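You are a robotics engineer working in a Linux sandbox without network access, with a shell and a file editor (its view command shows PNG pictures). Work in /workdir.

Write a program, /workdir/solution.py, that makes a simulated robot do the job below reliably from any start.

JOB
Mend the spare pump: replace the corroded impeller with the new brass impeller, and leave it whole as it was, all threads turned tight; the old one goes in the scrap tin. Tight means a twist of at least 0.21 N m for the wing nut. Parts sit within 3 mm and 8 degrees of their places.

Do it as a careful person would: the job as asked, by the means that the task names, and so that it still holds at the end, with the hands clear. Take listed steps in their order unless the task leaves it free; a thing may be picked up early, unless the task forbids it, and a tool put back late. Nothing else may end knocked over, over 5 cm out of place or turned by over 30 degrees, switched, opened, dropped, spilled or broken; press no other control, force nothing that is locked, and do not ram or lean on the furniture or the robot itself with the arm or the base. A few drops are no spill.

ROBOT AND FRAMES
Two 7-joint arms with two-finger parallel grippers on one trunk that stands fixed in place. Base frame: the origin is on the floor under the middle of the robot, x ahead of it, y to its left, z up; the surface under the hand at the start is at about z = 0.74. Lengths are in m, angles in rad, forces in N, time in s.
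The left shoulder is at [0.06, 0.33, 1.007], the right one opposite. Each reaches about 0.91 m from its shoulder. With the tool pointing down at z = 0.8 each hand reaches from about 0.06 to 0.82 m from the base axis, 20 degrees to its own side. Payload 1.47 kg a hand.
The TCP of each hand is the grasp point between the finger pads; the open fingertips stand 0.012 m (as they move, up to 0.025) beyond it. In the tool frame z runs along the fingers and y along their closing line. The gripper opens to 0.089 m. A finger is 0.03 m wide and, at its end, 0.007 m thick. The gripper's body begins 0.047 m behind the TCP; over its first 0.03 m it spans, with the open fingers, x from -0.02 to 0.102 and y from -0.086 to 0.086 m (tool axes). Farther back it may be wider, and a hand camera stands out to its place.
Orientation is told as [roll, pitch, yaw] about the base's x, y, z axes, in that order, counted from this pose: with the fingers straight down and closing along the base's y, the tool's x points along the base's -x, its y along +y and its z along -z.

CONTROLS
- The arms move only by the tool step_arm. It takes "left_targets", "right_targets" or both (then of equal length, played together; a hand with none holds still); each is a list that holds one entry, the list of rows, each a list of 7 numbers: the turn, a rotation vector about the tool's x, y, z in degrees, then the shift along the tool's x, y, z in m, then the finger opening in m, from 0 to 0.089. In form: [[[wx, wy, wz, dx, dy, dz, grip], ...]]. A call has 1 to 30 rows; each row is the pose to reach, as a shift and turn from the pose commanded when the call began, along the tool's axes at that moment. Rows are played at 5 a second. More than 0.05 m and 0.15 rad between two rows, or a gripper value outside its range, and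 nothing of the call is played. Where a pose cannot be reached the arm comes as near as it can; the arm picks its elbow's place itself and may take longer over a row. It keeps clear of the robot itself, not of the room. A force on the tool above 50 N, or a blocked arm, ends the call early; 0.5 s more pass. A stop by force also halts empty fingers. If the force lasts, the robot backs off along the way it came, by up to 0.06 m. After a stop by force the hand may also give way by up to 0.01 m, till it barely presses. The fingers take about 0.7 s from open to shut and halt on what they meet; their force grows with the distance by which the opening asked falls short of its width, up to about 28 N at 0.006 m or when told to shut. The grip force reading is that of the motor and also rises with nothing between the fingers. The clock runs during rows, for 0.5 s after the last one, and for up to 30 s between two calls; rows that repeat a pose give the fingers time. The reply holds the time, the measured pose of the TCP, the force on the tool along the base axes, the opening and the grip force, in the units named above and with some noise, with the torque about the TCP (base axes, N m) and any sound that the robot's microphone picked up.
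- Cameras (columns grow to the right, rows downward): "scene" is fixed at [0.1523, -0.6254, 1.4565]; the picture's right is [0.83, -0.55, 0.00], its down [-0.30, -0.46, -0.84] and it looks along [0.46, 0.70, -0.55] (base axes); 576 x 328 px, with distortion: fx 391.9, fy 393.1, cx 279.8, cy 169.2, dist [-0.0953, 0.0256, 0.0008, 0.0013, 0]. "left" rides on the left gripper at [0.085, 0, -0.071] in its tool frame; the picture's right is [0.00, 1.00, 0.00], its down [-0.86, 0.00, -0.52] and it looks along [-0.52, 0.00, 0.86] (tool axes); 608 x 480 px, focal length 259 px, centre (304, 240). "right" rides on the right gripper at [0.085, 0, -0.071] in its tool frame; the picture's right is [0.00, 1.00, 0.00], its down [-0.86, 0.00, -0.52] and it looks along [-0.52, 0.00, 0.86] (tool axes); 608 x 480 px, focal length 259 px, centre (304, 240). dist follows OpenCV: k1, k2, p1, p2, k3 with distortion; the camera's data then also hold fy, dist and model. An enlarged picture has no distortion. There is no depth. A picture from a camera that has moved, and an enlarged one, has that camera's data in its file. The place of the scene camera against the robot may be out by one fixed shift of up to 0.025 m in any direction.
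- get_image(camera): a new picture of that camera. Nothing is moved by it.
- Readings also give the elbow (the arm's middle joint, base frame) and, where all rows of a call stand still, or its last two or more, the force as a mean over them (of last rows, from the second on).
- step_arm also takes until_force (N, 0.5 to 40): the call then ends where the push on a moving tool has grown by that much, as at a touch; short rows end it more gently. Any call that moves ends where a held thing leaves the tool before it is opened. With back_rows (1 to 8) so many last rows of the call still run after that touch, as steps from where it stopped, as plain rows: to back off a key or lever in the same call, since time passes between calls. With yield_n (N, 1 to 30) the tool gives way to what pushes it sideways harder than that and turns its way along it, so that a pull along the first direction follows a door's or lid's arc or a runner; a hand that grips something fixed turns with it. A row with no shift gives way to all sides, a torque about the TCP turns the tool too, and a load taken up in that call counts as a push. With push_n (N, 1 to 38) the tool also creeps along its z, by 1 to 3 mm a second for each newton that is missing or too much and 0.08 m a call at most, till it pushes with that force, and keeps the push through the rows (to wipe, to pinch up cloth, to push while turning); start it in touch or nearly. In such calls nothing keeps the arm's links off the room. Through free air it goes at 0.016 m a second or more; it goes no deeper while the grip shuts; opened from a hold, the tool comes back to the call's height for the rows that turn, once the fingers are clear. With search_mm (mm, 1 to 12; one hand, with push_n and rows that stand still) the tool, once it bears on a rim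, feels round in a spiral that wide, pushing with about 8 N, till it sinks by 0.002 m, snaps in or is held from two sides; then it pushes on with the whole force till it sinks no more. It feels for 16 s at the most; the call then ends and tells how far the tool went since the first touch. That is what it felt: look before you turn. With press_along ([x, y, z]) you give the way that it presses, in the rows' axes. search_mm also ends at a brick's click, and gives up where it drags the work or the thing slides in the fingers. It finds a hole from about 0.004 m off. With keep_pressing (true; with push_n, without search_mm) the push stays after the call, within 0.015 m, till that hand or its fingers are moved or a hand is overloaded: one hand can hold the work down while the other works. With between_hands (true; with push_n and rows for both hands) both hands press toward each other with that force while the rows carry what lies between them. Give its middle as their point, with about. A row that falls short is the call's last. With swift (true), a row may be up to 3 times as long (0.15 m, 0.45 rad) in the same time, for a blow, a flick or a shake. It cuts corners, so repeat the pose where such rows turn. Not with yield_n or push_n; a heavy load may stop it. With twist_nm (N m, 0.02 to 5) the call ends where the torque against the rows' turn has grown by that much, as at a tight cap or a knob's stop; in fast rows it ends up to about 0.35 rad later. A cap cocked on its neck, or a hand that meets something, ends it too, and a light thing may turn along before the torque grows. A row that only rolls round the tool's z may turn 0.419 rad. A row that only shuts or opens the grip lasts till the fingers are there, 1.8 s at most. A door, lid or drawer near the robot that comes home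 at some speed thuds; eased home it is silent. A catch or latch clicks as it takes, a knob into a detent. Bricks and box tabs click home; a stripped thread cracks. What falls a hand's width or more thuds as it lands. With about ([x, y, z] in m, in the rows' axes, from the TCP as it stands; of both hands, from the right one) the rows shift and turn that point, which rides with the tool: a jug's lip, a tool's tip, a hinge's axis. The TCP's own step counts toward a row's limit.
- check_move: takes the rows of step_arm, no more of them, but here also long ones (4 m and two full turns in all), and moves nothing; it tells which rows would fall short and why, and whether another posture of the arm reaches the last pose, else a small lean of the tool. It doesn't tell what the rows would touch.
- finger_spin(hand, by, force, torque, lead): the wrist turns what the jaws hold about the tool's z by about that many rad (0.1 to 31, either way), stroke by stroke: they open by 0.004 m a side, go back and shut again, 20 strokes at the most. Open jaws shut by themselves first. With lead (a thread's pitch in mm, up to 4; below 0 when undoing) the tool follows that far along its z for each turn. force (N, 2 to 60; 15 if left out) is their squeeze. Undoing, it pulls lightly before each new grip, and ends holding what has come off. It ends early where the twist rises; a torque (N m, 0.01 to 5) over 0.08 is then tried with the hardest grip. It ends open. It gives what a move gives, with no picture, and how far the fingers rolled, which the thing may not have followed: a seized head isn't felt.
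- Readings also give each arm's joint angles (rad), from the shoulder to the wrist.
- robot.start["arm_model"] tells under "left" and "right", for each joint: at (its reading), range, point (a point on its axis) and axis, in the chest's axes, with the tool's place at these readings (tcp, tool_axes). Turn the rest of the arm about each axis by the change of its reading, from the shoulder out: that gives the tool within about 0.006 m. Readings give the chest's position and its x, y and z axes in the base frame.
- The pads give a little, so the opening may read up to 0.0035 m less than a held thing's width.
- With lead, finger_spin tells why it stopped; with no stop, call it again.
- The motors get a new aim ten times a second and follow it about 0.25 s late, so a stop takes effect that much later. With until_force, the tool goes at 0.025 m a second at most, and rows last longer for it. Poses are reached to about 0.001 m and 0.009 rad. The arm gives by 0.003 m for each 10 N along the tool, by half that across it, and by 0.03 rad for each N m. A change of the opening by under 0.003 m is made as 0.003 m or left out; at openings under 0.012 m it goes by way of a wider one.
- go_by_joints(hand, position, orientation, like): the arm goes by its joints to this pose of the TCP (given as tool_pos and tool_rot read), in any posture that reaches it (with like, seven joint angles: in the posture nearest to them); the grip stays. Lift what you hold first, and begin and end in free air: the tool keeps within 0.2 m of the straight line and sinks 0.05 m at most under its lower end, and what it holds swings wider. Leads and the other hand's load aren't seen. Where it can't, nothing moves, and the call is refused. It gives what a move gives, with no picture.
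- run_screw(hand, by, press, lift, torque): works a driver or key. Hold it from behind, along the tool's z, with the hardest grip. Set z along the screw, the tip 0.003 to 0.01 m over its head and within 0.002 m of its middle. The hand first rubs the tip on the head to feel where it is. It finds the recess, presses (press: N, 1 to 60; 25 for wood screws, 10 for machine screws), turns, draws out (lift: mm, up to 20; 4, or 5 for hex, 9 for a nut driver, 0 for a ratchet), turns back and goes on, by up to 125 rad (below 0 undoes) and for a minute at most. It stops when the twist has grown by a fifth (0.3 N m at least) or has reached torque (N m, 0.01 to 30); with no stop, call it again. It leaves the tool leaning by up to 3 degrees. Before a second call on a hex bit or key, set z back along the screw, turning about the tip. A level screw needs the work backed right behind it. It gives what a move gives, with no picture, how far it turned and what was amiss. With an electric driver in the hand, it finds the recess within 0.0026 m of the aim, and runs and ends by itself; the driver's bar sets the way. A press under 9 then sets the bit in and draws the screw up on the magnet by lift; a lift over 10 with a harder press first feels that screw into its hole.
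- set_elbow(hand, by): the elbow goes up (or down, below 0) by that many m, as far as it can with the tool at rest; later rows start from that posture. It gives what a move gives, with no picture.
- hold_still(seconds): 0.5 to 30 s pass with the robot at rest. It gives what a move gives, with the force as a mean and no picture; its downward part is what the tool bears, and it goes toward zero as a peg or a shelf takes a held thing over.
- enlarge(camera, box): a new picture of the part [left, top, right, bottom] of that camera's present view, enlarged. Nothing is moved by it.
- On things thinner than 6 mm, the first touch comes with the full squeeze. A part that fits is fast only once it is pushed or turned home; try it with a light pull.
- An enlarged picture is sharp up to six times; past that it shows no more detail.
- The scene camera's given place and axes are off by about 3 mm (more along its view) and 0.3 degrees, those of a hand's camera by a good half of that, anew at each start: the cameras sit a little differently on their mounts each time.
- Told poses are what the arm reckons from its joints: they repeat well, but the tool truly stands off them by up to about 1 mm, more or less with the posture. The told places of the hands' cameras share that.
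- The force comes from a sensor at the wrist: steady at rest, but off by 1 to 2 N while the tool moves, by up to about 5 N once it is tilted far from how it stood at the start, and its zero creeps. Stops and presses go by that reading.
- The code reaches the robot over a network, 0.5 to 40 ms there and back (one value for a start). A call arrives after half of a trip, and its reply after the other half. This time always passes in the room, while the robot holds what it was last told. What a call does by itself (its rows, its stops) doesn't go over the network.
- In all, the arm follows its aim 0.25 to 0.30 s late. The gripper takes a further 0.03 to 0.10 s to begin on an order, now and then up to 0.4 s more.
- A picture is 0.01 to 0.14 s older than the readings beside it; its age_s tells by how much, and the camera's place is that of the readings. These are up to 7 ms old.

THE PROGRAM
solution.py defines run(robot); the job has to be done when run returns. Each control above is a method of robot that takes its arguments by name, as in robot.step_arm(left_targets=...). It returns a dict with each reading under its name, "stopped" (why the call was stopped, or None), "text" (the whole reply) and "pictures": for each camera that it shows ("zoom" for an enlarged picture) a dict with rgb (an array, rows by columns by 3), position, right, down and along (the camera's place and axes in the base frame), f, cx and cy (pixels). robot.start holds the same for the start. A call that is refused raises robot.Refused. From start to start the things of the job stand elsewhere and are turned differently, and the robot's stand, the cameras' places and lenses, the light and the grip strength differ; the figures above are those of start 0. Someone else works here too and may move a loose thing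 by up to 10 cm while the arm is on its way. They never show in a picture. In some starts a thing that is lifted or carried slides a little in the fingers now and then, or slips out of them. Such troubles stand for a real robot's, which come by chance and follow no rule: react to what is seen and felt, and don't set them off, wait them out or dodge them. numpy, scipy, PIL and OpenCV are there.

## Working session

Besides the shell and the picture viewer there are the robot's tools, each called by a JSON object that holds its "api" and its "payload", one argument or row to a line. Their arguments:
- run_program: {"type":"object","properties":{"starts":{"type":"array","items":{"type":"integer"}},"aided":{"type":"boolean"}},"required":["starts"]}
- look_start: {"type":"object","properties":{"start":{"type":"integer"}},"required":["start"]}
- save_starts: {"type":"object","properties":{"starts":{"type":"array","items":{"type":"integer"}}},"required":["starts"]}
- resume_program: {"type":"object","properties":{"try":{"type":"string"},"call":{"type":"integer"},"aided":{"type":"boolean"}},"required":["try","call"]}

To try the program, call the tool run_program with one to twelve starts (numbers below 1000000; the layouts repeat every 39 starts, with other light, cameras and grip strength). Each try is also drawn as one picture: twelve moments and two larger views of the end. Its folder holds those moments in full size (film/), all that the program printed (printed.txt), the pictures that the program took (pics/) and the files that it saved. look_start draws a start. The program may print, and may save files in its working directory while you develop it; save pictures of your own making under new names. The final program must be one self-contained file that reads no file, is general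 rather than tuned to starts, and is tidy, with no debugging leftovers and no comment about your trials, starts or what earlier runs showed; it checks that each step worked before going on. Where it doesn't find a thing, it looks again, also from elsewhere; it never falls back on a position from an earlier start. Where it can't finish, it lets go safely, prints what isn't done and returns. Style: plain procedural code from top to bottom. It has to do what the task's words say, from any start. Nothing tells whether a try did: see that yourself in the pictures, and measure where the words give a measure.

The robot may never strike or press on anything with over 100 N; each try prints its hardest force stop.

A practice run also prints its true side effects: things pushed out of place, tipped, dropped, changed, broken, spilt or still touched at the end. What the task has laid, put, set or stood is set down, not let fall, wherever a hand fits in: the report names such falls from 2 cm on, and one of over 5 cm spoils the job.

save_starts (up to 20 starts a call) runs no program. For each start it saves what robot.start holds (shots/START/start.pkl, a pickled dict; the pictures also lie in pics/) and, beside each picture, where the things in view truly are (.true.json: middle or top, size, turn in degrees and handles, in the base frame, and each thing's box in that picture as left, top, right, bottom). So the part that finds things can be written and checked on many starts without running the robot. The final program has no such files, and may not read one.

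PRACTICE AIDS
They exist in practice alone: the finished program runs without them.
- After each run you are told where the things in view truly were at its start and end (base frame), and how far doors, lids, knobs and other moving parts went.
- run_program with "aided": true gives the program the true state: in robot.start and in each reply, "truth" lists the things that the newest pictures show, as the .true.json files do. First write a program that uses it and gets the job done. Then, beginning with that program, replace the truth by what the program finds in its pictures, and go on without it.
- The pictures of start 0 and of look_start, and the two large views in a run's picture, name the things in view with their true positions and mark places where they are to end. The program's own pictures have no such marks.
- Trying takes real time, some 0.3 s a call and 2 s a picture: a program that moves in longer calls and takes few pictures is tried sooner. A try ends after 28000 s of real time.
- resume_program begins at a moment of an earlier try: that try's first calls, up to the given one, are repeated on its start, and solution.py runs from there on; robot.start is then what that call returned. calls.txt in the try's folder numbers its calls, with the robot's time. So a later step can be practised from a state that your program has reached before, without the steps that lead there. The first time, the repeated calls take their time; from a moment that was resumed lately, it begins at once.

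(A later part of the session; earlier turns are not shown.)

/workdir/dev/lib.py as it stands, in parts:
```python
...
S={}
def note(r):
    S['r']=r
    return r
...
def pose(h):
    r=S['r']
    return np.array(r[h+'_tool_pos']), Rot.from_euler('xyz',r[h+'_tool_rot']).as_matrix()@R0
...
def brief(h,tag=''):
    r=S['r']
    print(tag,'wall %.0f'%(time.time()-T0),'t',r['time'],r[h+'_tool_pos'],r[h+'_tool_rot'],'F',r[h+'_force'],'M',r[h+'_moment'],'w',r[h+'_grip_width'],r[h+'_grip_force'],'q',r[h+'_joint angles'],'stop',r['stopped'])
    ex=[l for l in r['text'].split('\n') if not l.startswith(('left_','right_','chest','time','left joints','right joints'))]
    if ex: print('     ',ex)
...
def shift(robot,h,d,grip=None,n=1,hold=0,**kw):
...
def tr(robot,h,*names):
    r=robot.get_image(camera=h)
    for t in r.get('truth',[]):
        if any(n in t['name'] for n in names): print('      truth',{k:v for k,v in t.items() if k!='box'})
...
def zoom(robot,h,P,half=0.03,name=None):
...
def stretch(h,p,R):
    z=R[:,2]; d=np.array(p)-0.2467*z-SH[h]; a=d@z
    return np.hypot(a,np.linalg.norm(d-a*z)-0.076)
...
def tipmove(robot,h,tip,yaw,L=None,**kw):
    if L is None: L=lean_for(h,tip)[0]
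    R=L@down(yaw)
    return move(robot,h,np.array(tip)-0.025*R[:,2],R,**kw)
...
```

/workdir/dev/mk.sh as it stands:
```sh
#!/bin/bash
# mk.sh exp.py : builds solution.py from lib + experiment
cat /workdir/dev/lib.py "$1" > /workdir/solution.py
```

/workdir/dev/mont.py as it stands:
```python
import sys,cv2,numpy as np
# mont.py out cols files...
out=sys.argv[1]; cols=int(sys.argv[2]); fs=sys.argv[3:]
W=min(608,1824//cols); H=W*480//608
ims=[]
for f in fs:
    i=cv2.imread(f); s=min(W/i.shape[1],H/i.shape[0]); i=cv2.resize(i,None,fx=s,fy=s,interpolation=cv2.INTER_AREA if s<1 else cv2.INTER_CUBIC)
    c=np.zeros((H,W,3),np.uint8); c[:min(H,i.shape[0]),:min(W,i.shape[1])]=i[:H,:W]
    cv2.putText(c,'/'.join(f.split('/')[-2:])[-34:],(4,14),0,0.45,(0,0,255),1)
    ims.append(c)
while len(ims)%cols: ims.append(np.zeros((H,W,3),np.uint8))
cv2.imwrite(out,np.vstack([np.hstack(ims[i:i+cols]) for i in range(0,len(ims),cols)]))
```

{"api": "run_program", "payload": {
  "starts": [0,6,5],
  "aided": true
}}

```text
start 0: the program ran to its end; ended at 291 s after 118 calls; force stops 0; side effects: pump cover is still touched; picture: runs/008_start0/film.png
truly, at the start (base frame, m): brass impeller middle [0.506, -0.032, 0.754], turned 52.0 degrees; pump cover middle [0.668, 0.15, 0.886], turned -90.0 degrees; shaft cap middle [0.68, 0.15, 0.888], turned -90.0 degrees; wing nut middle [0.618, 0.15, 0.884], turned -90.0 degrees; wing nut middle [0.711, 0.096, 0.884], turned -90.0 degrees; wing nut middle [0.711, 0.204, 0.884], turned -90.0 degrees; scrap tin top [0.657, -0.209, 0.744], turned -59.0 degrees
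truly, at the end (base frame, m): brass impeller middle [0.506, -0.032, 0.754], turned 52.0 degrees; pump cover middle [0.667, 0.15, 0.931], turned -90.0 degrees; shaft cap middle [0.68, 0.15, 0.888], turned -90.0 degrees; wing nut middle [0.58, 0.35, 0.75], turned 0.0 degrees; wing nut middle [0.531, 0.35, 0.75], turned 0.0 degrees; wing nut middle [0.63, 0.349, 0.75], turned 0.0 degrees; corroded impeller middle [0.68, 0.15, 0.866], turned -90.0 degrees; scrap tin top [0.657, -0.209, 0.744], turned -59.0 degrees; spare pump leaflet middle [1.008, 0.334, 0.873], turned -93.0 degrees; scrap tin middle [0.657, -0.209, 0.757], turned -59.0 degrees
021, -1.126, 1.059, 0.878, 1.504, 1.401] stop None
free 12
lift wall 504 t 271.7 [0.7105, 0.2035, 0.9566] [0.0, 0.002, -1.571] F [0.2, -0.3, 0.3] M [0.04, 0.01, 0.0] w 0.0041 25.7 q [0.691, 0.991, -1.119, 0.963, 0.85, 1.583, 1.429] stop None
over wall 511 t 274.9 [0.6295, 0.3489, 0.955] [0.002, 0.0, -3.141] F [-0.2, -0.6, 0.2] M [0.07, -0.02, 0.01] w 0.0041 25.7 q [0.796, 0.59, -1.08, 1.602, 0.539, 1.279, -0.374] stop None
low wall 514 t 276.5 [0.6298, 0.3495, 0.7831] [0.002, 0.0, -3.138] F [-0.2, -0.6, 0.1] M [0.08, -0.02, 0.0] w 0.0041 25.9 q [0.712, 0.82, -0.899, 1.765, 0.778, 0.956, -0.511] stop None
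down wall 518 t 278.0 [0.6295, 0.3492, 0.7779] [0.002, -0.002, -3.138] F [0.0, -0.5, 0.4] M [0.08, -0.03, 0.01] w 0.0041 25.8 q [0.707, 0.827, -0.888, 1.766, 0.784, 0.946, -0.513] stop stopped in row 5 (left hand): the force on the tool changed by as much as was asked; the commanded pose now lies on the row's line, as far along as the tool got
      ["stopped in row 5 (left hand): the force on the tool changed by as much as was asked; the commanded pose now lies on the row's line, as far along as the tool got"]
zoomed wall 523 t 279.8 [0.63, 0.3504, 0.8148] [-0.002, 0.0, 3.138] F [-0.3, -0.1, 0.4] M [0.02, -0.04, 0.0] w 0.0201 0.2 q [0.731, 0.763, -0.932, 1.759, 0.719, 1.0, -0.489] stop None
cover wall 533 t 285.8 [0.6783, 0.1492, 0.9095] [-0.003, -0.005, 1.564] F [-0.1, -0.5, 0.6] M [0.06, -0.02, 0.0] w 0.06 0.1 q [0.707, 0.754, -0.654, 1.265, 0.445, 1.265, -1.522] stop None
shut wall 537 t 287.6 [0.6787, 0.1502, 0.9096] [-0.003, -0.005, 1.564] F [-0.2, -0.3, 0.4] M [0.04, -0.19, 0.03] w 0.042 28.0 q [0.705, 0.754, -0.653, 1.265, 0.445, 1.264, -1.524] stop None
lifted wall 545 t 291.4 [0.6789, 0.1497, 0.9549] [-0.004, -0.007, 1.564] F [-0.2, -0.6, -2.2] M [0.08, -0.02, 0.0] w 0.042 27.2 q [0.679, 0.728, -0.649, 1.164, 0.415, 1.375, -1.499] stop None
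      truth {'name': 'brass impeller', 'centre': [0.506, -0.032, 0.754], 'size': [0.068, 0.068, 0.028], 'yaw': 52.0, 'tilt': 0, 'foot_top_z': [0.74, 0.768]}
      truth {'name': 'pump cover', 'centre': [0.667, 0.15, 0.931], 'size': [0.132, 0.124, 0.04], 'yaw': -90.0, 'tilt': 0, 'foot_top_z': [0.911, 0.951]}
      truth {'name': 'shaft cap', 'centre': [0.68, 0.15, 0.888], 'size': [0.018, 0.018, 0.016], 'yaw': -90.0, 'tilt': 0, 'foot_top_z': [0.88, 0.896]}
      truth {'name': 'corroded impeller', 'centre': [0.68, 0.15, 0.866], 'size': [0.068, 0.068, 0.028], 'yaw': -90.0, 'tilt': 0, 'foot_top_z': [0.852, 0.88]}

start 6: the program ran to its end; ended at 289 s after 118 calls; force stops 0; side effects: pump cover is still touched; picture: runs/008_start6/film.png
truly, at the start (base frame, m): brass impeller middle [0.469, 0.058, 0.754], turned 92.0 degrees; pump cover middle [0.668, 0.1, 0.886], turned -90.0 degrees; wing nut middle [0.618, 0.1, 0.884], turned -90.0 degrees; wing nut middle [0.711, 0.046, 0.884], turned -90.0 degrees; wing nut middle [0.711, 0.154, 0.884], turned -90.0 degrees; scrap tin top [0.589, -0.103, 0.744], turned -101.0 degrees; scrap tin middle [0.589, -0.103, 0.757], turned -101.0 degrees
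truly, at the end (base frame, m): brass impeller middle [0.469, 0.058, 0.754], turned 92.0 degrees; pump cover middle [0.668, 0.1, 0.931], turned -90.0 degrees; shaft cap middle [0.68, 0.1, 0.888], turned -90.0 degrees; wing nut middle [0.58, 0.3, 0.75], turned 0.0 degrees; wing nut middle [0.529, 0.3, 0.75], turned 0.0 degrees; wing nut middle [0.695, 0.224, 0.75], turned 59.0 degrees; corroded impeller middle [0.68, 0.1, 0.866], turned -90.0 degrees; scrap tin top [0.589, -0.103, 0.744], turned -101.0 degrees; scrap tin middle [0.589, -0.103, 0.757], turned -101.0 degrees; spare pump leaflet middle [0.921, 0.289, 0.873], turned -96.0 degrees
 t 268.5 [0.7106, 0.1545, 0.9204] [0.003, 0.008, -1.576] F [2.1, 2.9, -0.1] M [-0.06, -0.14, -0.01] w 0.004 25.8 q [0.749, 1.044, -1.086, 0.967, 0.864, 1.52, 1.497] stop None
free 12
lift wall 528 t 269.7 [0.7093, 0.1524, 0.9556] [0.0, 0.0, -1.578] F [0.2, 0.4, -0.7] M [-0.06, 0.03, 0.0] w 0.004 25.7 q [0.696, 1.018, -1.072, 0.86, 0.845, 1.604, 1.532] stop None
over wall 531 t 271.5 [0.6725, 0.2194, 0.9554] [0.004, -0.002, -2.302] F [0.1, 0.1, -0.3] M [-0.03, 0.03, 0.0] w 0.0 22.7 q [0.848, 0.817, -1.096, 1.295, 0.717, 1.436, 0.644] stop stopped in row 7 (left hand): the held thing left the tool; the commanded pose is now the measured one
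      ['heard: thud', 'stopped in row 7 (left hand): the held thing left the tool; the commanded pose is now the measured one']
low wall 534 t 273.5 [0.6298, 0.3008, 0.7832] [0.0, 0.0, -3.142] F [-0.3, -0.2, 0.4] M [0.03, -0.02, 0.0] w 0.0 22.6 q [0.775, 0.801, -0.866, 1.766, 0.745, 0.939, -0.41] stop None
down wall 537 t 275.3 [0.6296, 0.3003, 0.7725] [0.0, -0.002, 3.142] F [-0.4, -0.2, 0.5] M [0.03, -0.06, 0.0] w 0.0 22.5 q [0.764, 0.817, -0.848, 1.766, 0.757, 0.922, -0.417] stop None
zoomed wall 541 t 277.5 [0.6297, 0.3003, 0.8155] [0.0, 0.0, -3.141] F [-0.7, -0.2, -0.1] M [0.02, -0.09, 0.0] w 0.02 0.0 q [0.812, 0.756, -0.923, 1.758, 0.709, 0.998, -0.389] stop None
cover wall 551 t 283.5 [0.6803, 0.1001, 0.9103] [0.0, -0.001, 1.574] F [-0.5, -0.6, 0.2] M [0.08, -0.06, -0.01] w 0.0601 0.0 q [0.719, 0.826, -0.628, 1.129, 0.461, 1.319, -1.429] stop None
shut wall 557 t 285.2 [0.68, 0.1001, 0.9099] [0.0, -0.001, 1.574] F [-1.2, -0.3, 0.1] M [0.05, -0.11, 0.0] w 0.042 27.8 q [0.721, 0.824, -0.63, 1.133, 0.461, 1.319, -1.429] stop None
lifted wall 565 t 289.0 [0.6803, 0.1001, 0.9547] [0.0, -0.001, 1.574] F [-0.4, 0.1, -2.5] M [-0.02, -0.06, -0.01] w 0.042 27.8 q [0.686, 0.808, -0.621, 1.016, 0.436, 1.435, -1.405] stop None
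      truth {'name': 'brass impeller', 'centre': [0.469, 0.058, 0.754], 'size': [0.068, 0.068, 0.028], 'yaw': 92.0, 'tilt': 0, 'foot_top_z': [0.74, 0.768]}
      truth {'name': 'pump cover', 'centre': [0.668, 0.1, 0.931], 'size': [0.132, 0.124, 0.04], 'yaw': -90.0, 'tilt': 0, 'foot_top_z': [0.911, 0.951]}
      truth {'name': 'shaft cap', 'centre': [0.68, 0.1, 0.888], 'size': [0.018, 0.018, 0.016], 'yaw': -90.0, 'tilt': 0, 'foot_top_z': [0.88, 0.896]}
      truth {'name': 'corroded impeller', 'centre': [0.68, 0.1, 0.866], 'size': [0.068, 0.068, 0.028], 'yaw': -90.0, 'tilt': 0, 'foot_top_z': [0.852, 0.88]}

start 5: the program ran to its end; ended at 282 s after 118 calls; force stops 0; side effects: pump cover is still touched; picture: runs/008_start5/film.png
truly, at the start (base frame, m): brass impeller middle [0.72, -0.092, 0.754], turned -161.0 degrees; pump cover middle [0.618, 0.1, 0.886], turned -90.0 degrees; shaft cap middle [0.63, 0.1, 0.888], turned -90.0 degrees; wing nut middle [0.568, 0.1, 0.884], turned -90.0 degrees; wing nut middle [0.661, 0.046, 0.884], turned -90.0 degrees; wing nut middle [0.661, 0.154, 0.884], turned -90.0 degrees; scrap tin top [0.57, -0.237, 0.744], turned -113.0 degrees
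truly, at the end (base frame, m): brass impeller middle [0.72, -0.092, 0.754], turned -161.0 degrees; pump cover middle [0.62, 0.099, 0.931], turned -90.0 degrees; shaft cap middle [0.63, 0.1, 0.888], turned -90.0 degrees; wing nut middle [0.53, 0.299, 0.75], turned 0.0 degrees; wing nut middle [0.48, 0.3, 0.75], turned 0.0 degrees; wing nut middle [0.581, 0.3, 0.75], turned 0.0 degrees; corroded impeller middle [0.63, 0.1, 0.866], turned -90.0 degrees; scrap tin top [0.57, -0.237, 0.744], turned -113.0 degrees; scrap tin middle [0.57, -0.237, 0.757], turned -113.0 degrees
, -2.295, 1.358, -0.555, 1.285, 2.157] stop None
free 12
lift wall 497 t 263.9 [0.6604, 0.1536, 0.957] [0.002, 0.0, -1.572] F [0.0, -0.1, -0.3] M [0.02, 0.01, 0.02] w 0.004 26.5 q [2.869, -0.717, -2.271, 1.286, -0.539, 1.372, 2.142] stop None
over wall 504 t 267.3 [0.5795, 0.3014, 0.9542] [0.0, 0.002, -3.14] F [-0.4, 0.1, -0.5] M [0.0, -0.02, 0.0] w 0.004 26.0 q [2.061, -0.564, -1.77, 1.831, -0.588, 1.244, 0.468] stop None
low wall 507 t 268.8 [0.5799, 0.3002, 0.7824] [0.003, 0.005, 3.136] F [-0.1, -0.2, -0.5] M [0.01, -0.01, 0.02] w 0.004 26.8 q [2.25, -0.789, -2.086, 1.979, -0.883, 0.922, 0.63] stop None
down wall 510 t 270.1 [0.5798, 0.3004, 0.7804] [0.004, 0.005, 3.138] F [0.0, -0.1, -0.2] M [0.0, 0.02, 0.01] w 0.004 25.5 q [2.251, -0.792, -2.089, 1.981, -0.888, 0.918, 0.632] stop stopped in row 4 (left hand): the force on the tool changed by as much as was asked; the commanded pose now lies on the row's line, as far along as the tool got
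      ["stopped in row 4 (left hand): the force on the tool changed by as much as was asked; the commanded pose now lies on the row's line, as far along as the tool got"]
zoomed wall 515 t 271.9 [0.5802, 0.2994, 0.8151] [-0.002, -0.003, -3.138] F [0.2, -0.5, -0.1] M [0.06, 0.05, 0.01] w 0.02 0.0 q [2.215, -0.744, -2.018, 1.965, -0.822, 0.99, 0.606] stop None
cover wall 524 t 277.8 [0.6312, 0.0996, 0.9096] [0.005, -0.002, 1.573] F [0.2, -0.2, -0.3] M [0.03, 0.04, 0.02] w 0.0599 0.0 q [2.742, -1.0, -1.836, 1.391, -0.955, 1.456, -0.695] stop None
shut wall 526 t 278.7 [0.631, 0.0997, 0.9093] [0.005, -0.002, 1.573] F [-0.6, 0.4, 0.7] M [0.07, 0.09, 0.0] w 0.0419 28.0 q [2.74, -1.0, -1.836, 1.393, -0.955, 1.454, -0.695] stop None
lifted wall 533 t 282.5 [0.6317, 0.0995, 0.9545] [0.007, -0.002, 1.573] F [-0.1, -0.3, -2.8] M [0.04, 0.0, 0.01] w 0.0419 28.0 q [2.77, -0.958, -1.806, 1.302, -0.916, 1.545, -0.724] stop None
      truth {'name': 'brass impeller', 'centre': [0.72, -0.092, 0.754], 'size': [0.068, 0.068, 0.028], 'yaw': -161.0, 'tilt': 0, 'foot_top_z': [0.74, 0.768]}
      truth {'name': 'pump cover', 'centre': [0.62, 0.099, 0.931], 'size': [0.132, 0.124, 0.04], 'yaw': -90.0, 'tilt': 0, 'foot_top_z': [0.911, 0.951]}
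      truth {'name': 'shaft cap', 'centre': [0.63, 0.1, 0.888], 'size': [0.018, 0.018, 0.016], 'yaw': -90.0, 'tilt': 0, 'foot_top_z': [0.88, 0.896]}
      truth {'name': 'corroded impeller', 'centre': [0.63, 0.1, 0.866], 'size': [0.068, 0.068, 0.028], 'yaw': -90.0, 'tilt': 0, 'foot_top_z': [0.852, 0.88]}
```

```bash
cd /workdir/runs/008_start6; head -36 printed.txt | cut -c1-200; grep -E "free|lean|^down" ../008_start*/printed.txt | cut -c1-120; python3 ../../dev/mont.py ../../dev/a.png 3 nut0.png nut1_full.png nut2_full.png ../008_start5/nut0.png ../008_start5/nut2_full.png ../008_start0/nut2.png
```

```text
lean 2.25
above wall 4 t 3.1 [0.709, 0.0473, 0.9613] [-0.072, 0.03, 1.571] F [0.4, 0.5, 0.2] M [-0.06, 0.06, 0.0] w 0.0196 0.1 q [0.641, 1.023, -0.712, 0.637, 0.604, 1.529, -1.33] stop None
at wall 7 t 4.7 [0.7095, 0.0469, 0.9108] [-0.037, 0.016, 1.572] F [0.2, -0.1, -0.5] M [0.02, 0.02, 0.0] w 0.0196 0.1 q [0.653, 1.066, -0.688, 0.702, 0.597, 1.466, -1.34] stop None
shut wall 9 t 5.7 [0.7103, 0.0472, 0.9109] [-0.037, 0.016, 1.572] F [2.4, -0.8, -0.1] M [-0.04, -0.03, 0.03] w 0.004 26.0 q [0.653, 1.066, -0.688, 0.7, 0.599, 1.464, -1.34] stop None
turned 0 wall 17 t 8.0 [0.7101, 0.0463, 0.9116] [0.035, -0.012, -1.567] F [2.9, -2.9, -4.0] M [0.23, -0.02, -0.04] w 0.004 25.5 q [0.696, 1.138, -0.929, 0.653, 0.82, 1.538, 1.763] stop None
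back wall 24 t 11.9 [0.7101, 0.047, 0.9115] [-0.037, 0.016, 1.573] F [0.9, -0.1, -0.1] M [-0.03, -0.09, 0.04] w 0.004 25.7 q [0.648, 1.066, -0.682, 0.695, 0.593, 1.466, -1.337] stop None
turned 1 wall 32 t 14.4 [0.7101, 0.0463, 0.9124] [0.038, -0.01, -1.571] F [2.2, -2.3, -3.1] M [0.24, -0.05, -0.04] w 0.004 25.4 q [0.703, 1.133, -0.929, 0.663, 0.813, 1.531, 1.758] stop None
back wall 40 t 18.4 [0.7104, 0.0467, 0.9117] [-0.037, 0.018, 1.571] F [1.9, -0.5, -0.4] M [-0.07, -0.03, -0.03] w 0.004 26.1 q [0.644, 1.068, -0.675, 0.688, 0.59, 1.47, -1.337] stop None
turned 2 wall 48 t 20.6 [0.7103, 0.0468, 0.9123] [0.037, -0.011, -1.571] F [1.9, -0.9, -3.8] M [0.23, 0.04, -0.03] w 0.004 25.7 q [0.698, 1.136, -0.93, 0.653, 0.817, 1.538, 1.759] stop None
back wall 55 t 24.6 [0.7101, 0.0471, 0.9135] [-0.042, 0.015, 1.571] F [1.8, 0.8, 1.9] M [-0.03, -0.02, -0.02] w 0.004 25.6 q [0.654, 1.058, -0.682, 0.709, 0.59, 1.459, -1.342] stop None
turned 3 wall 63 t 26.8 [0.7101, 0.0464, 0.914] [0.037, -0.009, -1.567] F [2.9, -1.9, -4.2] M [0.18, -0.13, -0.03] w 0.004 25.7 q [0.691, 1.14, -0.929, 0.639, 0.817, 1.545, 1.768] stop None
back wall 69 t 30.8 [0.7101, 0.0468, 0.913] [-0.039, 0.016, 1.571] F [1.1, -0.3, 1.2] M [-0.03, 0.0, 0.01] w 0.004 26.0 q [0.653, 1.072, -0.703, 0.688, 0.613, 1.475, -1.342] stop None
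turned 4 wall 76 t 33.1 [0.7103, 0.0462, 0.914] [0.037, -0.011, -1.565] F [2.3, -1.9, -3.7] M [0.14, -0.14, -0.04] w 0.004 25.5 q [0.702, 1.147, -0.967, 0.644, 0.852, 1.55, 1.759] stop None
back wall 81 t 37.1 [0.7103, 0.046, 0.9143] [-0.037, 0.016, 1.571] F [0.8, -1.8, 1.3] M [0.04, -0.12, 0.02] w 0.004 25.8 q [0.651, 1.082, -0.719, 0.668, 0.628, 1.489, -1.342] stop None
turned 5 wall 86 t 39.3 [0.7102, 0.0473, 0.9147] [0.039, -0.009, -1.567] F [4.5, -2.0, -3.8] M [0.31, -0.11, -0.03] w 0.004 26.2 q [0.707, 1.141, -0.969, 0.654, 0.848, 1.546, 1.756] stop None
back wall 91 t 43.1 [0.7104, 0.0468, 0.9142] [-0.037, 0.014, 1.566] F [2.4, -0.6, -0.2] M [0.06, -0.07, -0.03] w 0.004 25.9 q [0.651, 1.079, -0.716, 0.674, 0.621, 1.485, -1.347] stop None
turned 6 wall 97 t 45.2 [0.7101, 0.0465, 0.9147] [0.038, -0.009, -1.567] F [1.4, -1.1, -3.6] M [0.23, -0.03, -0.01] w 0.004 26.4 q [0.7, 1.143, -0.956, 0.644, 0.84, 1.548, 1.763] stop None
back wall 102 t 49.2 [0.7104, 0.0471, 0.914] [-0.035, 0.019, 1.571] F [1.3, 1.0, 0.1] M [-0.08, -0.03, -0.03] w 0.004 25.7 q [0.656, 1.082, -0.74, 0.677, 0.649, 1.489, -1.349] stop None
turned 7 wall 108 t 51.4 [0.7103, 0.0462, 0.9149] [0.037, -0.011, -1.569] F [1.0, 0.2, -4.5] M [0.05, 0.01, -0.04] w 0.004 25.8 q [0.702, 1.152, -0.983, 0.637, 0.869, 1.559, 1.756] stop None
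back wall 113 t 55.2 [0.7103, 0.0459, 0.9153] [-0.038, 0.016, 1.569] F [3.8, -1.7, 0.4] M [0.04, -0.02, 0.0] w 0.004 25.4 q [0.635, 1.063, -0.651, 0.679, 0.565, 1.471, -1.328] stop None
turned 8 wall 119 t 57.5 [0.7101, 0.0471, 0.9161] [0.04, -0.011, -1.564] F [4.7, -0.8, -3.5] M [0.16, -0.04, -0.04] w 0.004 25.9 q [0.717, 1.148, -1.009, 0.658, 0.885, 1.555, 1.751] stop None
back wall 124 t 61.5 [0.7103, 0.0473, 0.9148] [-0.035, 0.014, 1.569] F [2.6, -0.2, 0.0] M [-0.02, 0.01, -0.04] w 0.004 26.0 q [0.644, 1.079, -0.703, 0.668, 0.613, 1.487, -1.34] stop None
turned 9 wall 130 t 63.7 [0.7101, 0.0461, 0.9156] [0.038, -0.01, -1.568] F [3.0, -3.0, -4.5] M [0.2, -0.05, -0.04] w 0.004 25.8 q [0.702, 1.145, -0.967, 0.644, 0.85, 1.552, 1.759] stop None
back wall 136 t 67.9 [0.7102, 0.0472, 0.9164] [-0.039, 0.019, 1.571] F [2.3, -1.0, -0.1] M [0.04, -0.11, 0.03] w 0.004 26.4 q [0.651, 1.073, -0.716, 0.677, 0.625, 1.485, -1.344] stop None
turned 10 wall 141 t 70.1 [0.7101, 0.0463, 0.9171] [0.036, -0.011, -1.569] F [3.3, -3.0, -4.8] M [0.27, -0.07, -0.04] w 0.004 26.4 q [0.693, 1.148, -0.969, 0.625, 0.855, 1.562, 1.763] stop None
back wall 147 t 74.1 [0.7103, 0.0467, 0.9167] [-0.037, 0.014, 1.571] F [1.9, -0.8, 0.2] M [0.03, -0.01, -0.01] w 0.004 25.8 q [0.648, 1.084, -0.724, 0.656, 0.632, 1.497, -1.34] stop None
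turned 11 wall 152 t 76.3 [0.7101, 0.0465, 0.9171] [0.042, -0.009, -1.567] F [3.4, -1.8, -3.1] M [0.19, -0.11, -0.04] w 0.004 26.1 q [0.709, 1.14, -0.972, 0.653, 0.852, 1.55, 1.756] stop None
back wall 156 t 80.1 [0.7102, 0.0466, 0.917] [-0.037, 0.016, 1.569] F [1.7, -0.3, 0.4] M [-0.03, -0.01, -0.03] w 0.004 25.5 q [0.648, 1.084, -0.728, 0.656, 0.637, 1.499, -1.344] stop None
turned 12 wall 161 t 82.3 [0.7095, 0.0464, 0.9206] [0.038, -0.011, -1.569] F [-0.1, 0.8, -0.2] M [-0.03, -0.04, 0.0] w 0.004 25.5 q [0.695, 1.145, -0.974, 0.627, 0.857, 1.567, 1.763] stop None
free 12
lift wall 164 t 83.5 [0.709, 0.0467, 0.9563] [0.066, -0.03, -1.569] F [0.3, 0.2, -0.4] M [-0.03, 0.03, -0.01] w 0.004 26.3 q [0.695, 1.091, -0.974, 0.621, 0.843, 1.585, 1.765] stop None
over wall 169 t 86.6 [0.5293, 0.3, 0.9543] [0.0, -0.003, 3.138] F [-0.1, -0.4, -0.1] M [0.06, -0.01, 0.0] w 0.004 25.6 q [1.499, 0.183, -1.497, 2.053, 0.208, 1.089, -0.099] stop None
low wall 173 t 88.2 [0.5298, 0.3002, 0.7826] [0.001, -0.005, 3.142] F [0.0, 0.2, -0.3] M [-0.01, 0.0, 0.0] w 0.004 26.0 q [0.995, 0.529, -0.944, 2.197, 0.66, 0.733, -0.405] stop None
down wall 176 t 89.8 [0.5298, 0.3001, 0.7773] [0.001, -0.003, 3.142] F [-0.1, -0.2, 0.4] M [0.01, -0.02, -0.01] w 0.004 25.5 q [0.983, 0.538, -0.929, 2.199, 0.672, 0.723, -0.412] stop stopped in row 5
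      ["stopped in row 5 (left hand): the force on the tool changed by as much as was asked; the commanded pose now lies on the row's line, as far along as the tool got"]
zoomed wall 181 t 91.6 [0.5299, 0.2994, 0.8153] [0.0, 0.005, 3.14] F [-0.4, 0.3, -0.2] M [-0.05, -0.06, 0.0] w 0.02 0.0 q [1.068, 0.447, -1.03, 2.204, 0.559, 0.771, -0.335] stop None
../008_start0/printed.txt:lean 0.0
../008_start0/printed.txt:free 12
../008_start0/printed.txt:down wall 169 t 90.9 [0.5298, 0.3499, 0.7772] [-0.002, -0.002, -3.138] F [0.0, -0.2, 0.1] M [0
../008_start0/printed.txt:lean 0.0
../008_start0/printed.txt:free 12
../008_start0/printed.txt:down wall 368 t 184.6 [0.5799, 0.3504, 0.7783] [0.002, 0.0, 3.14] F [0.1, -0.2, 0.4] M [0.04, 
../008_start0/printed.txt:lean 0.0
../008_start0/printed.txt:free 12
../008_start0/printed.txt:down wall 518 t 278.0 [0.6295, 0.3492, 0.7779] [0.002, -0.002, -3.138] F [0.0, -0.5, 0.4] M [0
../008_start5/printed.txt:lean 0.0
../008_start5/printed.txt:free 12
../008_start5/printed.txt:down wall 168 t 88.1 [0.48, 0.2998, 0.7777] [0.002, -0.002, -3.14] F [0.3, -0.1, 0.0] M [0.03,
../008_start5/printed.txt:lean 0.0
../008_start5/printed.txt:free 12
../008_start5/printed.txt:down wall 362 t 179.2 [0.5297, 0.2997, 0.7789] [-0.004, 0.0, 3.142] F [0.0, -0.1, -0.1] M [0.0
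../008_start5/printed.txt:lean 0.0
../008_start5/printed.txt:free 12
../008_start5/printed.txt:down wall 510 t 270.1 [0.5798, 0.3004, 0.7804] [0.004, 0.005, 3.138] F [0.0, -0.1, -0.2] M [0.
../008_start6/printed.txt:lean 2.25
../008_start6/printed.txt:free 12
../008_start6/printed.txt:down wall 176 t 89.8 [0.5298, 0.3001, 0.7773] [0.001, -0.003, 3.142] F [-0.1, -0.2, 0.4] M [0.
../008_start6/printed.txt:lean 0.0
../008_start6/printed.txt:free 12
../008_start6/printed.txt:down wall 377 t 183.2 [0.5804, 0.3003, 0.7776] [0.0, 0.002, -3.136] F [0.0, 0.4, 0.1] M [-0.05
../008_start6/printed.txt:lean 0.0
../008_start6/printed.txt:free 12
../008_start6/printed.txt:down wall 537 t 275.3 [0.6296, 0.3003, 0.7725] [0.0, -0.002, 3.142] F [-0.4, -0.2, 0.5] M [0.0
```

View /workdir/dev/a.png

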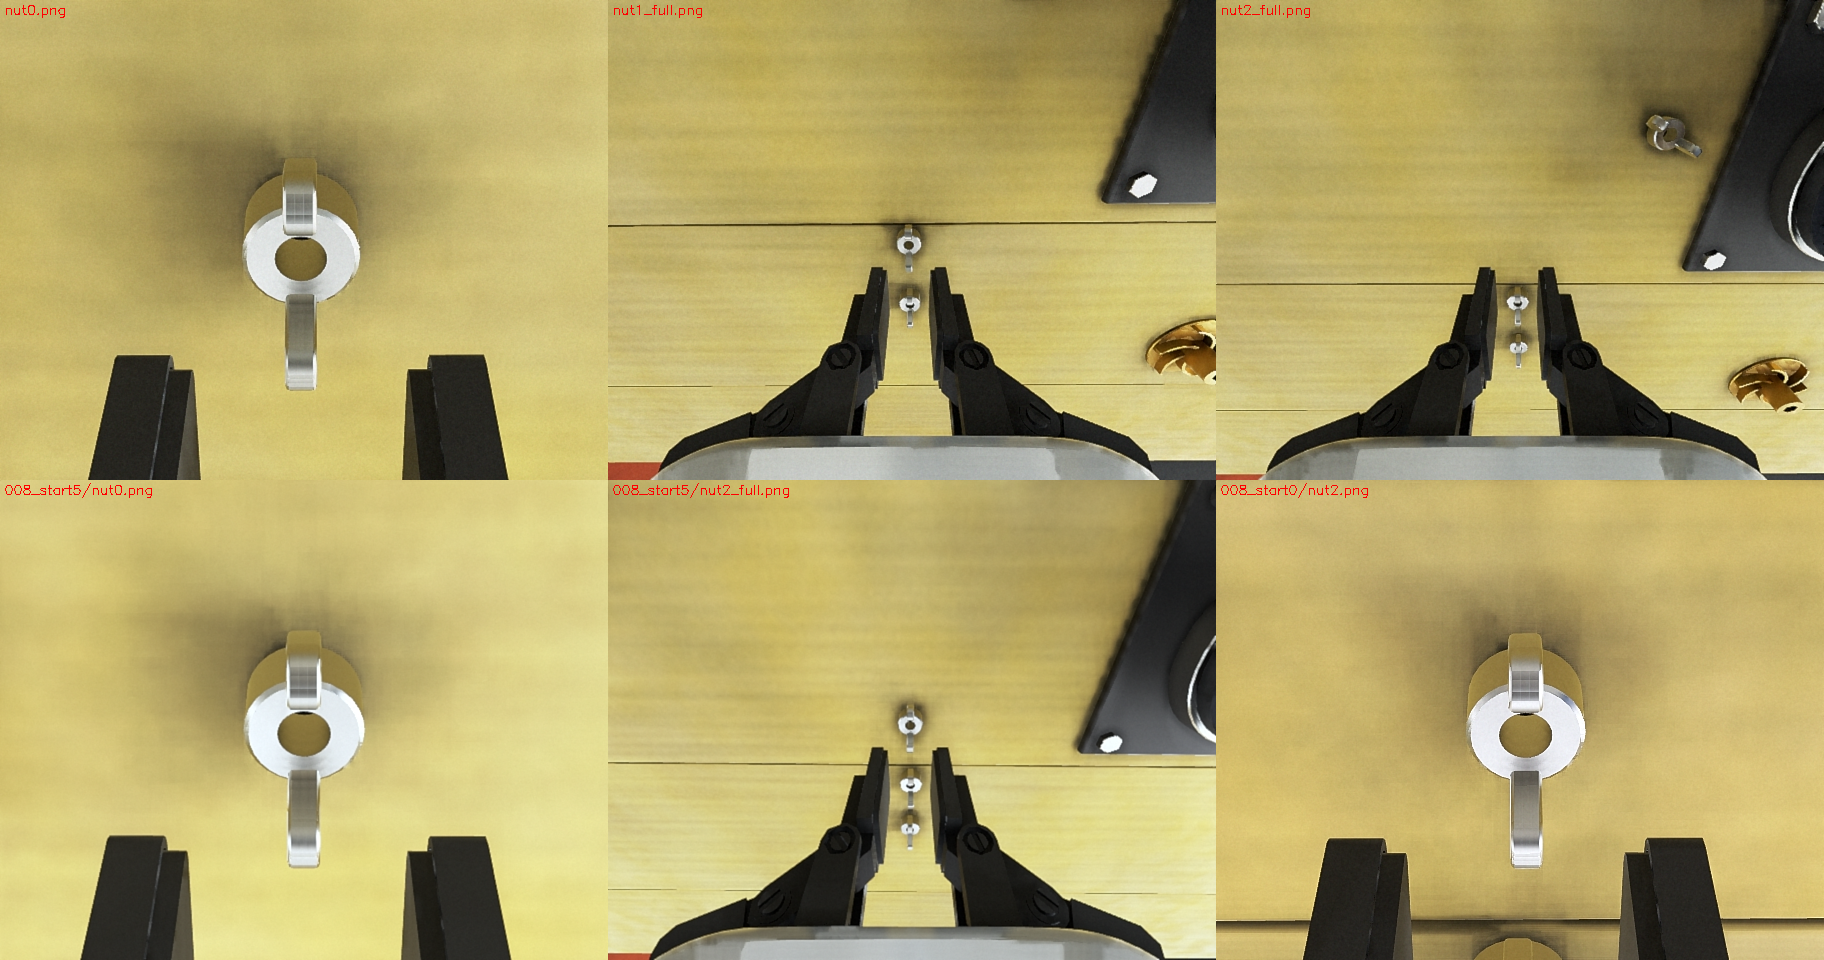

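View /workdir/runs/008_start6/film.png

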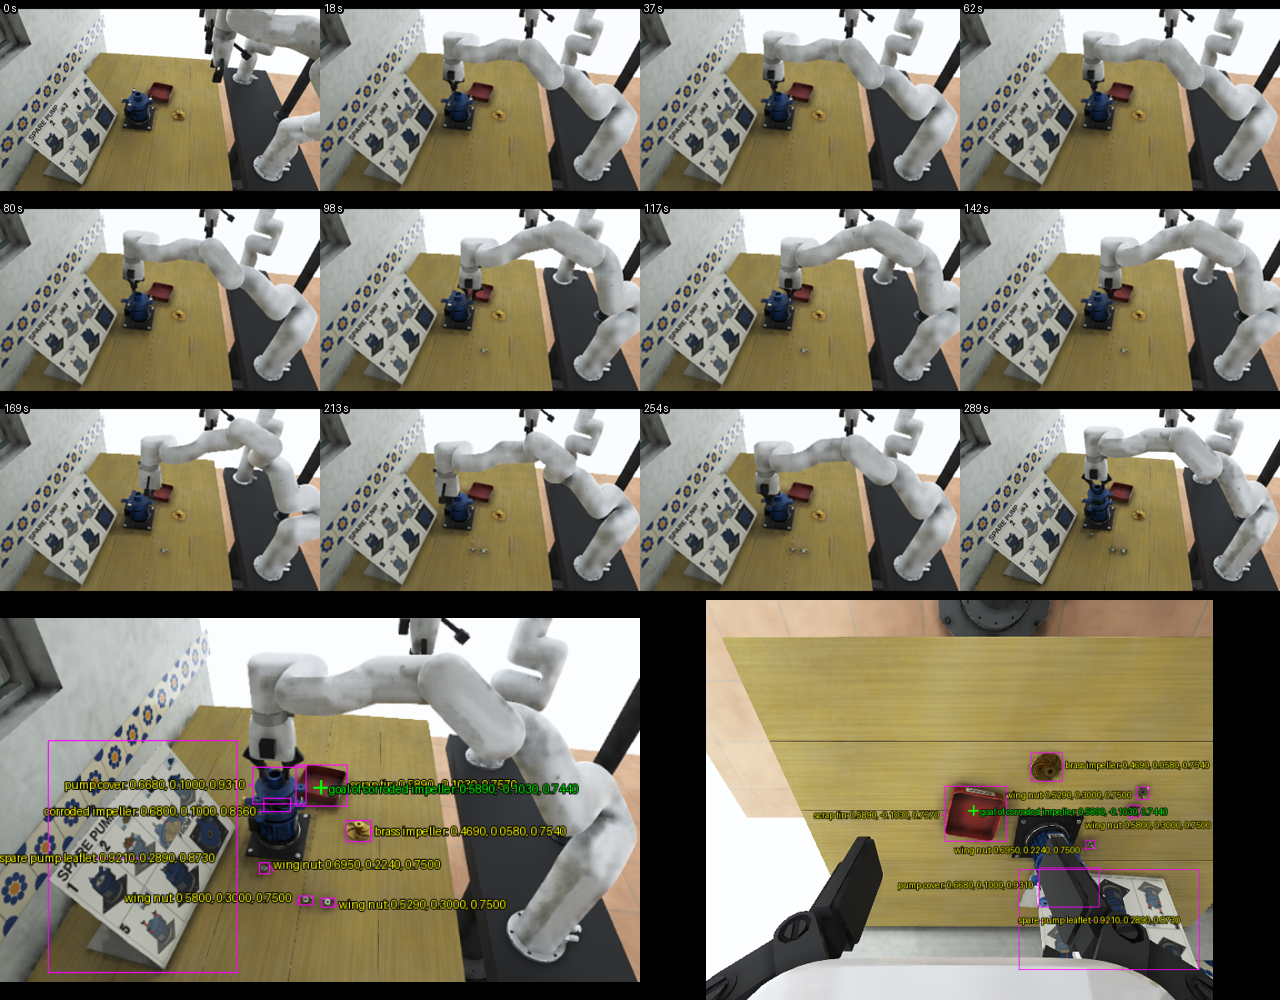

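```bash
cd /workdir
cat > dev/e5.py <<'E'
def run(robot):
    note(robot.start); h='left'; S['grip'+h]=0.0
    C=np.array([0.63,0.10,0.886])
    P=np.array([0.47,0.16,0.74])
    tipmove(robot,h,P+[0,0,0.19],90); brief(h)
    tipmove(robot,h,P+[0,0,0.026],90); brief(h)
    tipmove(robot,h,P+[0,0,0.012],90,step=0.002,until_force=4); brief(h,'down')
    shift(robot,h,[0,0,0],grip=0.06)
    tipmove(robot,h,P+[0,0,0.1],90); zoom(robot,h,P+[0,0,0.02],0.07,'cover')
    tipmove(robot,h,P+[0,0,0.2],90)
    tipmove(robot,h,C+[0,0,0.08],90); zoom(robot,h,C,0.07,'open')
    tipmove(robot,h,C+[0,0,0.03],90,grip=0.035); zoom(robot,h,C,0.02,'cap')
    tipmove(robot,h,C+[0,0,-0.003],90,step=0.01); brief(h,'at')
    shift(robot,h,[0,0,0],grip=0.0); brief(h,'shut')
    for k in range(8):
        z0=pose(h)[0][2]
        shift(robot,h,[0,0,-0.0015],hold=1); brief(h,'pull')
        if S['r'][h+'_force'][2]<-22: break
    tr(robot,h,'cap','corr')
    zoom(robot,h,C,0.03,'pulled')
E
dev/mk.sh dev/e5.py
```

```text
(no output)
```

{"api": "resume_program", "payload": {
  "try": "008_start5",
  "call": 118,
  "aided": true
}}

```text
start 5: the program ran to its end; ended at 305 s after 27 calls; force stops 0; side effects: pump keeper is still touched; picture: runs/009_start5/film.png
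truly, at the start (base frame, m): brass impeller middle [0.72, -0.092, 0.754], turned -161.0 degrees; pump cover middle [0.618, 0.1, 0.886], turned -90.0 degrees; shaft cap middle [0.63, 0.1, 0.888], turned -90.0 degrees; wing nut middle [0.568, 0.1, 0.884], turned -90.0 degrees; wing nut middle [0.661, 0.046, 0.884], turned -90.0 degrees; wing nut middle [0.661, 0.154, 0.884], turned -90.0 degrees; scrap tin top [0.57, -0.237, 0.744], turned -113.0 degrees
truly, at the end (base frame, m): brass impeller middle [0.72, -0.092, 0.754], turned -161.0 degrees; pump cover middle [0.459, 0.16, 0.76], turned -90.0 degrees; shaft cap middle [0.63, 0.1, 0.901], turned -90.0 degrees; wing nut middle [0.53, 0.299, 0.75], turned 0.0 degrees; wing nut middle [0.48, 0.3, 0.75], turned 0.0 degrees; wing nut middle [0.581, 0.3, 0.75], turned 0.0 degrees; corroded impeller middle [0.63, 0.1, 0.866], turned -90.0 degrees; scrap tin top [0.57, -0.237, 0.744], turned -113.0 degrees; scrap tin middle [0.57, -0.237, 0.757], turned -113.0 degrees
nd): the force on the tool changed by as much as was asked; the commanded pose now lies on the row's line, as far along as the tool got
      ["stopped in row 7 (left hand): the force on the tool changed by as much as was asked; the commanded pose now lies on the row's line, as far along as the tool got"]
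at wall 497 t 296.4 [0.6294, 0.1008, 0.9067] [0.007, -0.002, 1.573] F [0.2, -0.3, 0.1] M [0.05, 0.04, 0.01] w 0.0344 0.0 q [2.744, -0.97, -1.873, 1.408, -0.918, 1.424, -0.703] stop None
shut wall 499 t 297.6 [0.63, 0.101, 0.9071] [0.005, -0.002, 1.574] F [1.7, -0.5, 0.0] M [0.02, -0.03, 0.01] w 0.018 27.9 q [2.742, -0.97, -1.873, 1.408, -0.92, 1.424, -0.703] stop None
pull wall 501 t 298.5 [0.63, 0.101, 0.9071] [0.007, -0.002, 1.572] F [1.0, -0.8, -4.4] M [0.0, -0.05, 0.02] w 0.018 27.8 q [2.744, -0.972, -1.873, 1.405, -0.918, 1.426, -0.705] stop None
pull wall 502 t 299.5 [0.63, 0.101, 0.9071] [0.007, -0.002, 1.572] F [0.6, -0.9, -7.7] M [0.01, 0.01, 0.02] w 0.018 28.0 q [2.744, -0.972, -1.873, 1.405, -0.918, 1.426, -0.705] stop None
pull wall 504 t 300.4 [0.6303, 0.1005, 0.9126] [0.002, 0.0, 1.574] F [-0.6, 0.7, 0.1] M [-0.03, 0.04, 0.01] w 0.018 28.0 q [2.744, -0.965, -1.868, 1.401, -0.916, 1.431, -0.705] stop None
      ['heard: pop']
pull wall 507 t 301.4 [0.6301, 0.1006, 0.9134] [0.002, 0.0, 1.574] F [-0.2, 0.3, -0.3] M [-0.01, 0.03, 0.02] w 0.018 27.9 q [2.744, -0.965, -1.868, 1.4, -0.915, 1.433, -0.707] stop None
pull wall 508 t 302.3 [0.6303, 0.1005, 0.9144] [0.002, 0.0, 1.574] F [-0.3, 0.1, -0.3] M [0.0, -0.01, 0.02] w 0.018 28.0 q [2.744, -0.963, -1.866, 1.398, -0.915, 1.435, -0.707] stop None
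pull wall 510 t 303.3 [0.6301, 0.1004, 0.9164] [0.002, 0.0, 1.574] F [0.0, -0.1, -0.3] M [0.01, 0.01, 0.02] w 0.018 27.1 q [2.744, -0.962, -1.864, 1.396, -0.913, 1.438, -0.709] stop None
pull wall 512 t 304.2 [0.6304, 0.1006, 0.9174] [0.002, 0.0, 1.574] F [0.0, -0.3, -0.4] M [0.03, 0.01, 0.02] w 0.018 28.4 q [2.745, -0.96, -1.864, 1.393, -0.911, 1.44, -0.709] stop None
pull wall 514 t 305.2 [0.6302, 0.1006, 0.9195] [0.002, 0.0, 1.574] F [-0.2, -0.1, -0.1] M [0.02, -0.02, 0.02] w 0.018 27.4 q [2.745, -0.958, -1.862, 1.391, -0.909, 1.443, -0.71] stop None
      truth {'name': 'shaft cap', 'centre': [0.63, 0.1, 0.901], 'size': [0.018, 0.018, 0.016], 'yaw': -90.0, 'tilt': 0, 'foot_top_z': [0.893, 0.909]}
      truth {'name': 'corroded impeller', 'centre': [0.63, 0.1, 0.866], 'size': [0.068, 0.068, 0.028], 'yaw': -90.0, 'tilt': 0, 'foot_top_z': [0.852, 0.88]}
```

```bash
cd /workdir/runs; ls
```

```text
003_start1
004_start0
005_start0
006_start0
007_start0
008_start0
008_start5
008_start6
009_start5
```

```bash
cd /workdir
python3 - <<'E'
s=open('dev/e5.py').read()
i=s.index("    for k in range(8):")
s=s[:i]+'''    shift(robot,h,[0,0,-0.03],n=8); brief(h,'pulled')
    zoom(robot,h,C+[0,0,0.01],0.03,'capoff')
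    Q=np.array([0.56,0.23,0.74])
    tipmove(robot,h,Q+[0,0,0.18],90); tipmove(robot,h,Q+[0,0,0.01],90)
    tipmove(robot,h,Q+[0,0,-0.002],90,step=0.002,until_force=2); brief(h,'down')
    shift(robot,h,[0,0,0],grip=0.035)
    tipmove(robot,h,Q+[0,0,0.05],90); zoom(robot,h,Q+[0,0,0.01],0.02,'captable')
    tipmove(robot,h,Q+[0,0,0.19],90)
    tipmove(robot,h,C+[0,0,0.08],90); zoom(robot,h,C-[0,0,0.02],0.045,'old')
    tipmove(robot,h,C+[0,0,0.02],90); zoom(robot,h,C-[0,0,0.01],0.02,'old2')
    tipmove(robot,h,C+[0,0,-0.008],90,step=0.01); 
    tipmove(robot,h,C+[0,0,-0.03],90,step=0.002,until_force=2); brief(h,'vanes')
    shift(robot,h,[0,0,-0.002])
    shift(robot,h,[0,0,0],grip=0.0); brief(h,'shut')
    for k in range(4):
        shift(robot,h,[0,0,-0.0015],hold=1); brief(h,'pull')
    shift(robot,h,[0,0,-0.05],n=15,until_force=20); brief(h,'pulled')
    tr(robot,h,'cap','corr')
    zoom(robot,h,C+[0,0,0.02],0.04,'oldup')
    Q=np.array([0.46,0.02,0.74])
    tipmove(robot,h,Q+[0,0,0.19],90); tipmove(robot,h,Q+[0,0,0.025],90)
    tipmove(robot,h,Q+[0,0,0.005],90,step=0.002,until_force=2); brief(h,'down')
    shift(robot,h,[0,0,0],grip=0.035)
    tipmove(robot,h,Q+[0,0,0.09],90); zoom(robot,h,Q+[0,0,0.01],0.04,'oldtable')
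    tipmove(robot,h,Q+[0,0,0.19],90)
    tipmove(robot,h,C+[0,0,0.08],90); zoom(robot,h,C-[0,0,0.02],0.045,'empty')
    tipmove(robot,h,C+[0,0,0.02],90); zoom(robot,h,C-[0,0,0.015],0.022,'shaft')
    tipmove(robot,h,C+[0,0,0.02],180); zoom(robot,h,C-[0,0,0.015],0.022,'shaft2')
    tipmove(robot,h,C+[0.0,0.085,0.02],90); zoom(robot,h,C-[0,0,0.015],0.012,'shaft3')
    tr(robot,h,'cap','corr')
'''
s=s.replace("zoom(robot,h,P+[0,0,0.02],0.07,'cover')","").replace("zoom(robot,h,C,0.07,'open')","").replace("zoom(robot,h,C,0.02,'cap')","")
open('dev/e6.py','w').write(s)
E
dev/mk.sh dev/e6.py
```

```text
(no output)
```

{"api": "resume_program", "payload": {
  "try": "008_start5",
  "call": 118,
  "aided": true
}}

```text
start 5: the program ran to its end; ended at 342 s after 60 calls; force stops 0; side effects: none; picture: runs/010_start5/film.png
truly, at the start (base frame, m): brass impeller middle [0.72, -0.092, 0.754], turned -161.0 degrees; pump cover middle [0.618, 0.1, 0.886], turned -90.0 degrees; shaft cap middle [0.63, 0.1, 0.888], turned -90.0 degrees; wing nut middle [0.568, 0.1, 0.884], turned -90.0 degrees; wing nut middle [0.661, 0.046, 0.884], turned -90.0 degrees; wing nut middle [0.661, 0.154, 0.884], turned -90.0 degrees; scrap tin top [0.57, -0.237, 0.744], turned -113.0 degrees
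truly, at the end (base frame, m): brass impeller middle [0.72, -0.092, 0.754], turned -161.0 degrees; pump cover middle [0.459, 0.16, 0.76], turned -90.0 degrees; shaft cap middle [0.559, 0.23, 0.748], turned -90.0 degrees; wing nut middle [0.53, 0.299, 0.75], turned 0.0 degrees; wing nut middle [0.48, 0.3, 0.75], turned 0.0 degrees; wing nut middle [0.581, 0.3, 0.75], turned 0.0 degrees; corroded impeller middle [0.459, 0.021, 0.754], turned -90.0 degrees; scrap tin top [0.57, -0.237, 0.744], turned -113.0 degrees; spare pump leaflet middle [0.894, 0.478, 0.873], turned -105.0 degrees
906, 1.438, -0.927, 1.37, -0.696] stop stopped in row 11 (left hand): the force on the tool changed by as much as was asked; the commanded pose now lies on the row's line, as far along as the tool got
      ["stopped in row 11 (left hand): the force on the tool changed by as much as was asked; the commanded pose now lies on the row's line, as far along as the tool got"]
shut wall 60 t 317.0 [0.6305, 0.0998, 0.8885] [0.001, 0.003, 1.574] F [-1.6, -0.1, -0.1] M [0.03, -0.01, 0.01] w 0.0223 27.9 q [2.744, -0.979, -1.904, 1.436, -0.923, 1.374, -0.696] stop None
pull wall 61 t 317.9 [0.6305, 0.0999, 0.8886] [0.001, 0.002, 1.574] F [-0.1, -0.2, -1.9] M [0.01, 0.0, 0.01] w 0.0223 28.2 q [2.742, -0.979, -1.904, 1.436, -0.923, 1.375, -0.696] stop None
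pull wall 63 t 318.9 [0.6306, 0.0997, 0.8907] [0.001, 0.003, 1.574] F [-0.3, -0.1, -2.1] M [0.02, 0.0, 0.02] w 0.0223 27.8 q [2.742, -0.977, -1.901, 1.435, -0.922, 1.379, -0.698] stop None
pull wall 64 t 319.8 [0.6305, 0.0998, 0.8922] [0.001, 0.003, 1.574] F [-0.2, -0.1, -1.9] M [0.04, 0.04, 0.02] w 0.0223 27.6 q [2.744, -0.976, -1.901, 1.433, -0.92, 1.381, -0.698] stop None
pull wall 66 t 320.8 [0.6303, 0.0998, 0.8936] [0.001, 0.003, 1.574] F [-0.3, 0.0, -2.1] M [0.01, 0.02, 0.01] w 0.0223 27.6 q [2.744, -0.974, -1.899, 1.431, -0.918, 1.384, -0.7] stop None
pulled wall 72 t 324.3 [0.6312, 0.0998, 0.9442] [0.001, 0.003, 1.574] F [-0.1, -0.2, -2.2] M [0.03, -0.01, 0.01] w 0.0223 28.2 q [2.763, -0.927, -1.859, 1.342, -0.874, 1.484, -0.731] stop None
      truth {'name': 'corroded impeller', 'centre': [0.631, 0.1, 0.922], 'size': [0.068, 0.068, 0.028], 'yaw': -90.0, 'tilt': 0, 'foot_top_z': [0.908, 0.936]}
down wall 85 t 330.1 [0.4592, 0.0204, 0.7766] [0.002, -0.002, 1.569] F [0.0, -0.2, -2.0] M [0.02, 0.02, 0.02] w 0.0223 27.8 q [2.738, -0.909, -1.948, 2.019, -1.042, 1.016, -0.241] stop stopped in row 10 (left hand): the force on the tool changed by as much as was asked; the commanded pose now lies on the row's line, as far along as the tool got
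      ["stopped in row 10 (left hand): the force on the tool changed by as much as was asked; the commanded pose now lies on the row's line, as far along as the tool got"]
      truth {'name': 'shaft cap', 'centre': [0.559, 0.23, 0.748], 'size': [0.018, 0.018, 0.016], 'yaw': -90.0, 'tilt': 0, 'foot_top_z': [0.74, 0.756]}
      truth {'name': 'corroded impeller', 'centre': [0.459, 0.021, 0.754], 'size': [0.068, 0.068, 0.028], 'yaw': -90.0, 'tilt': 0, 'foot_top_z': [0.74, 0.768]}
```

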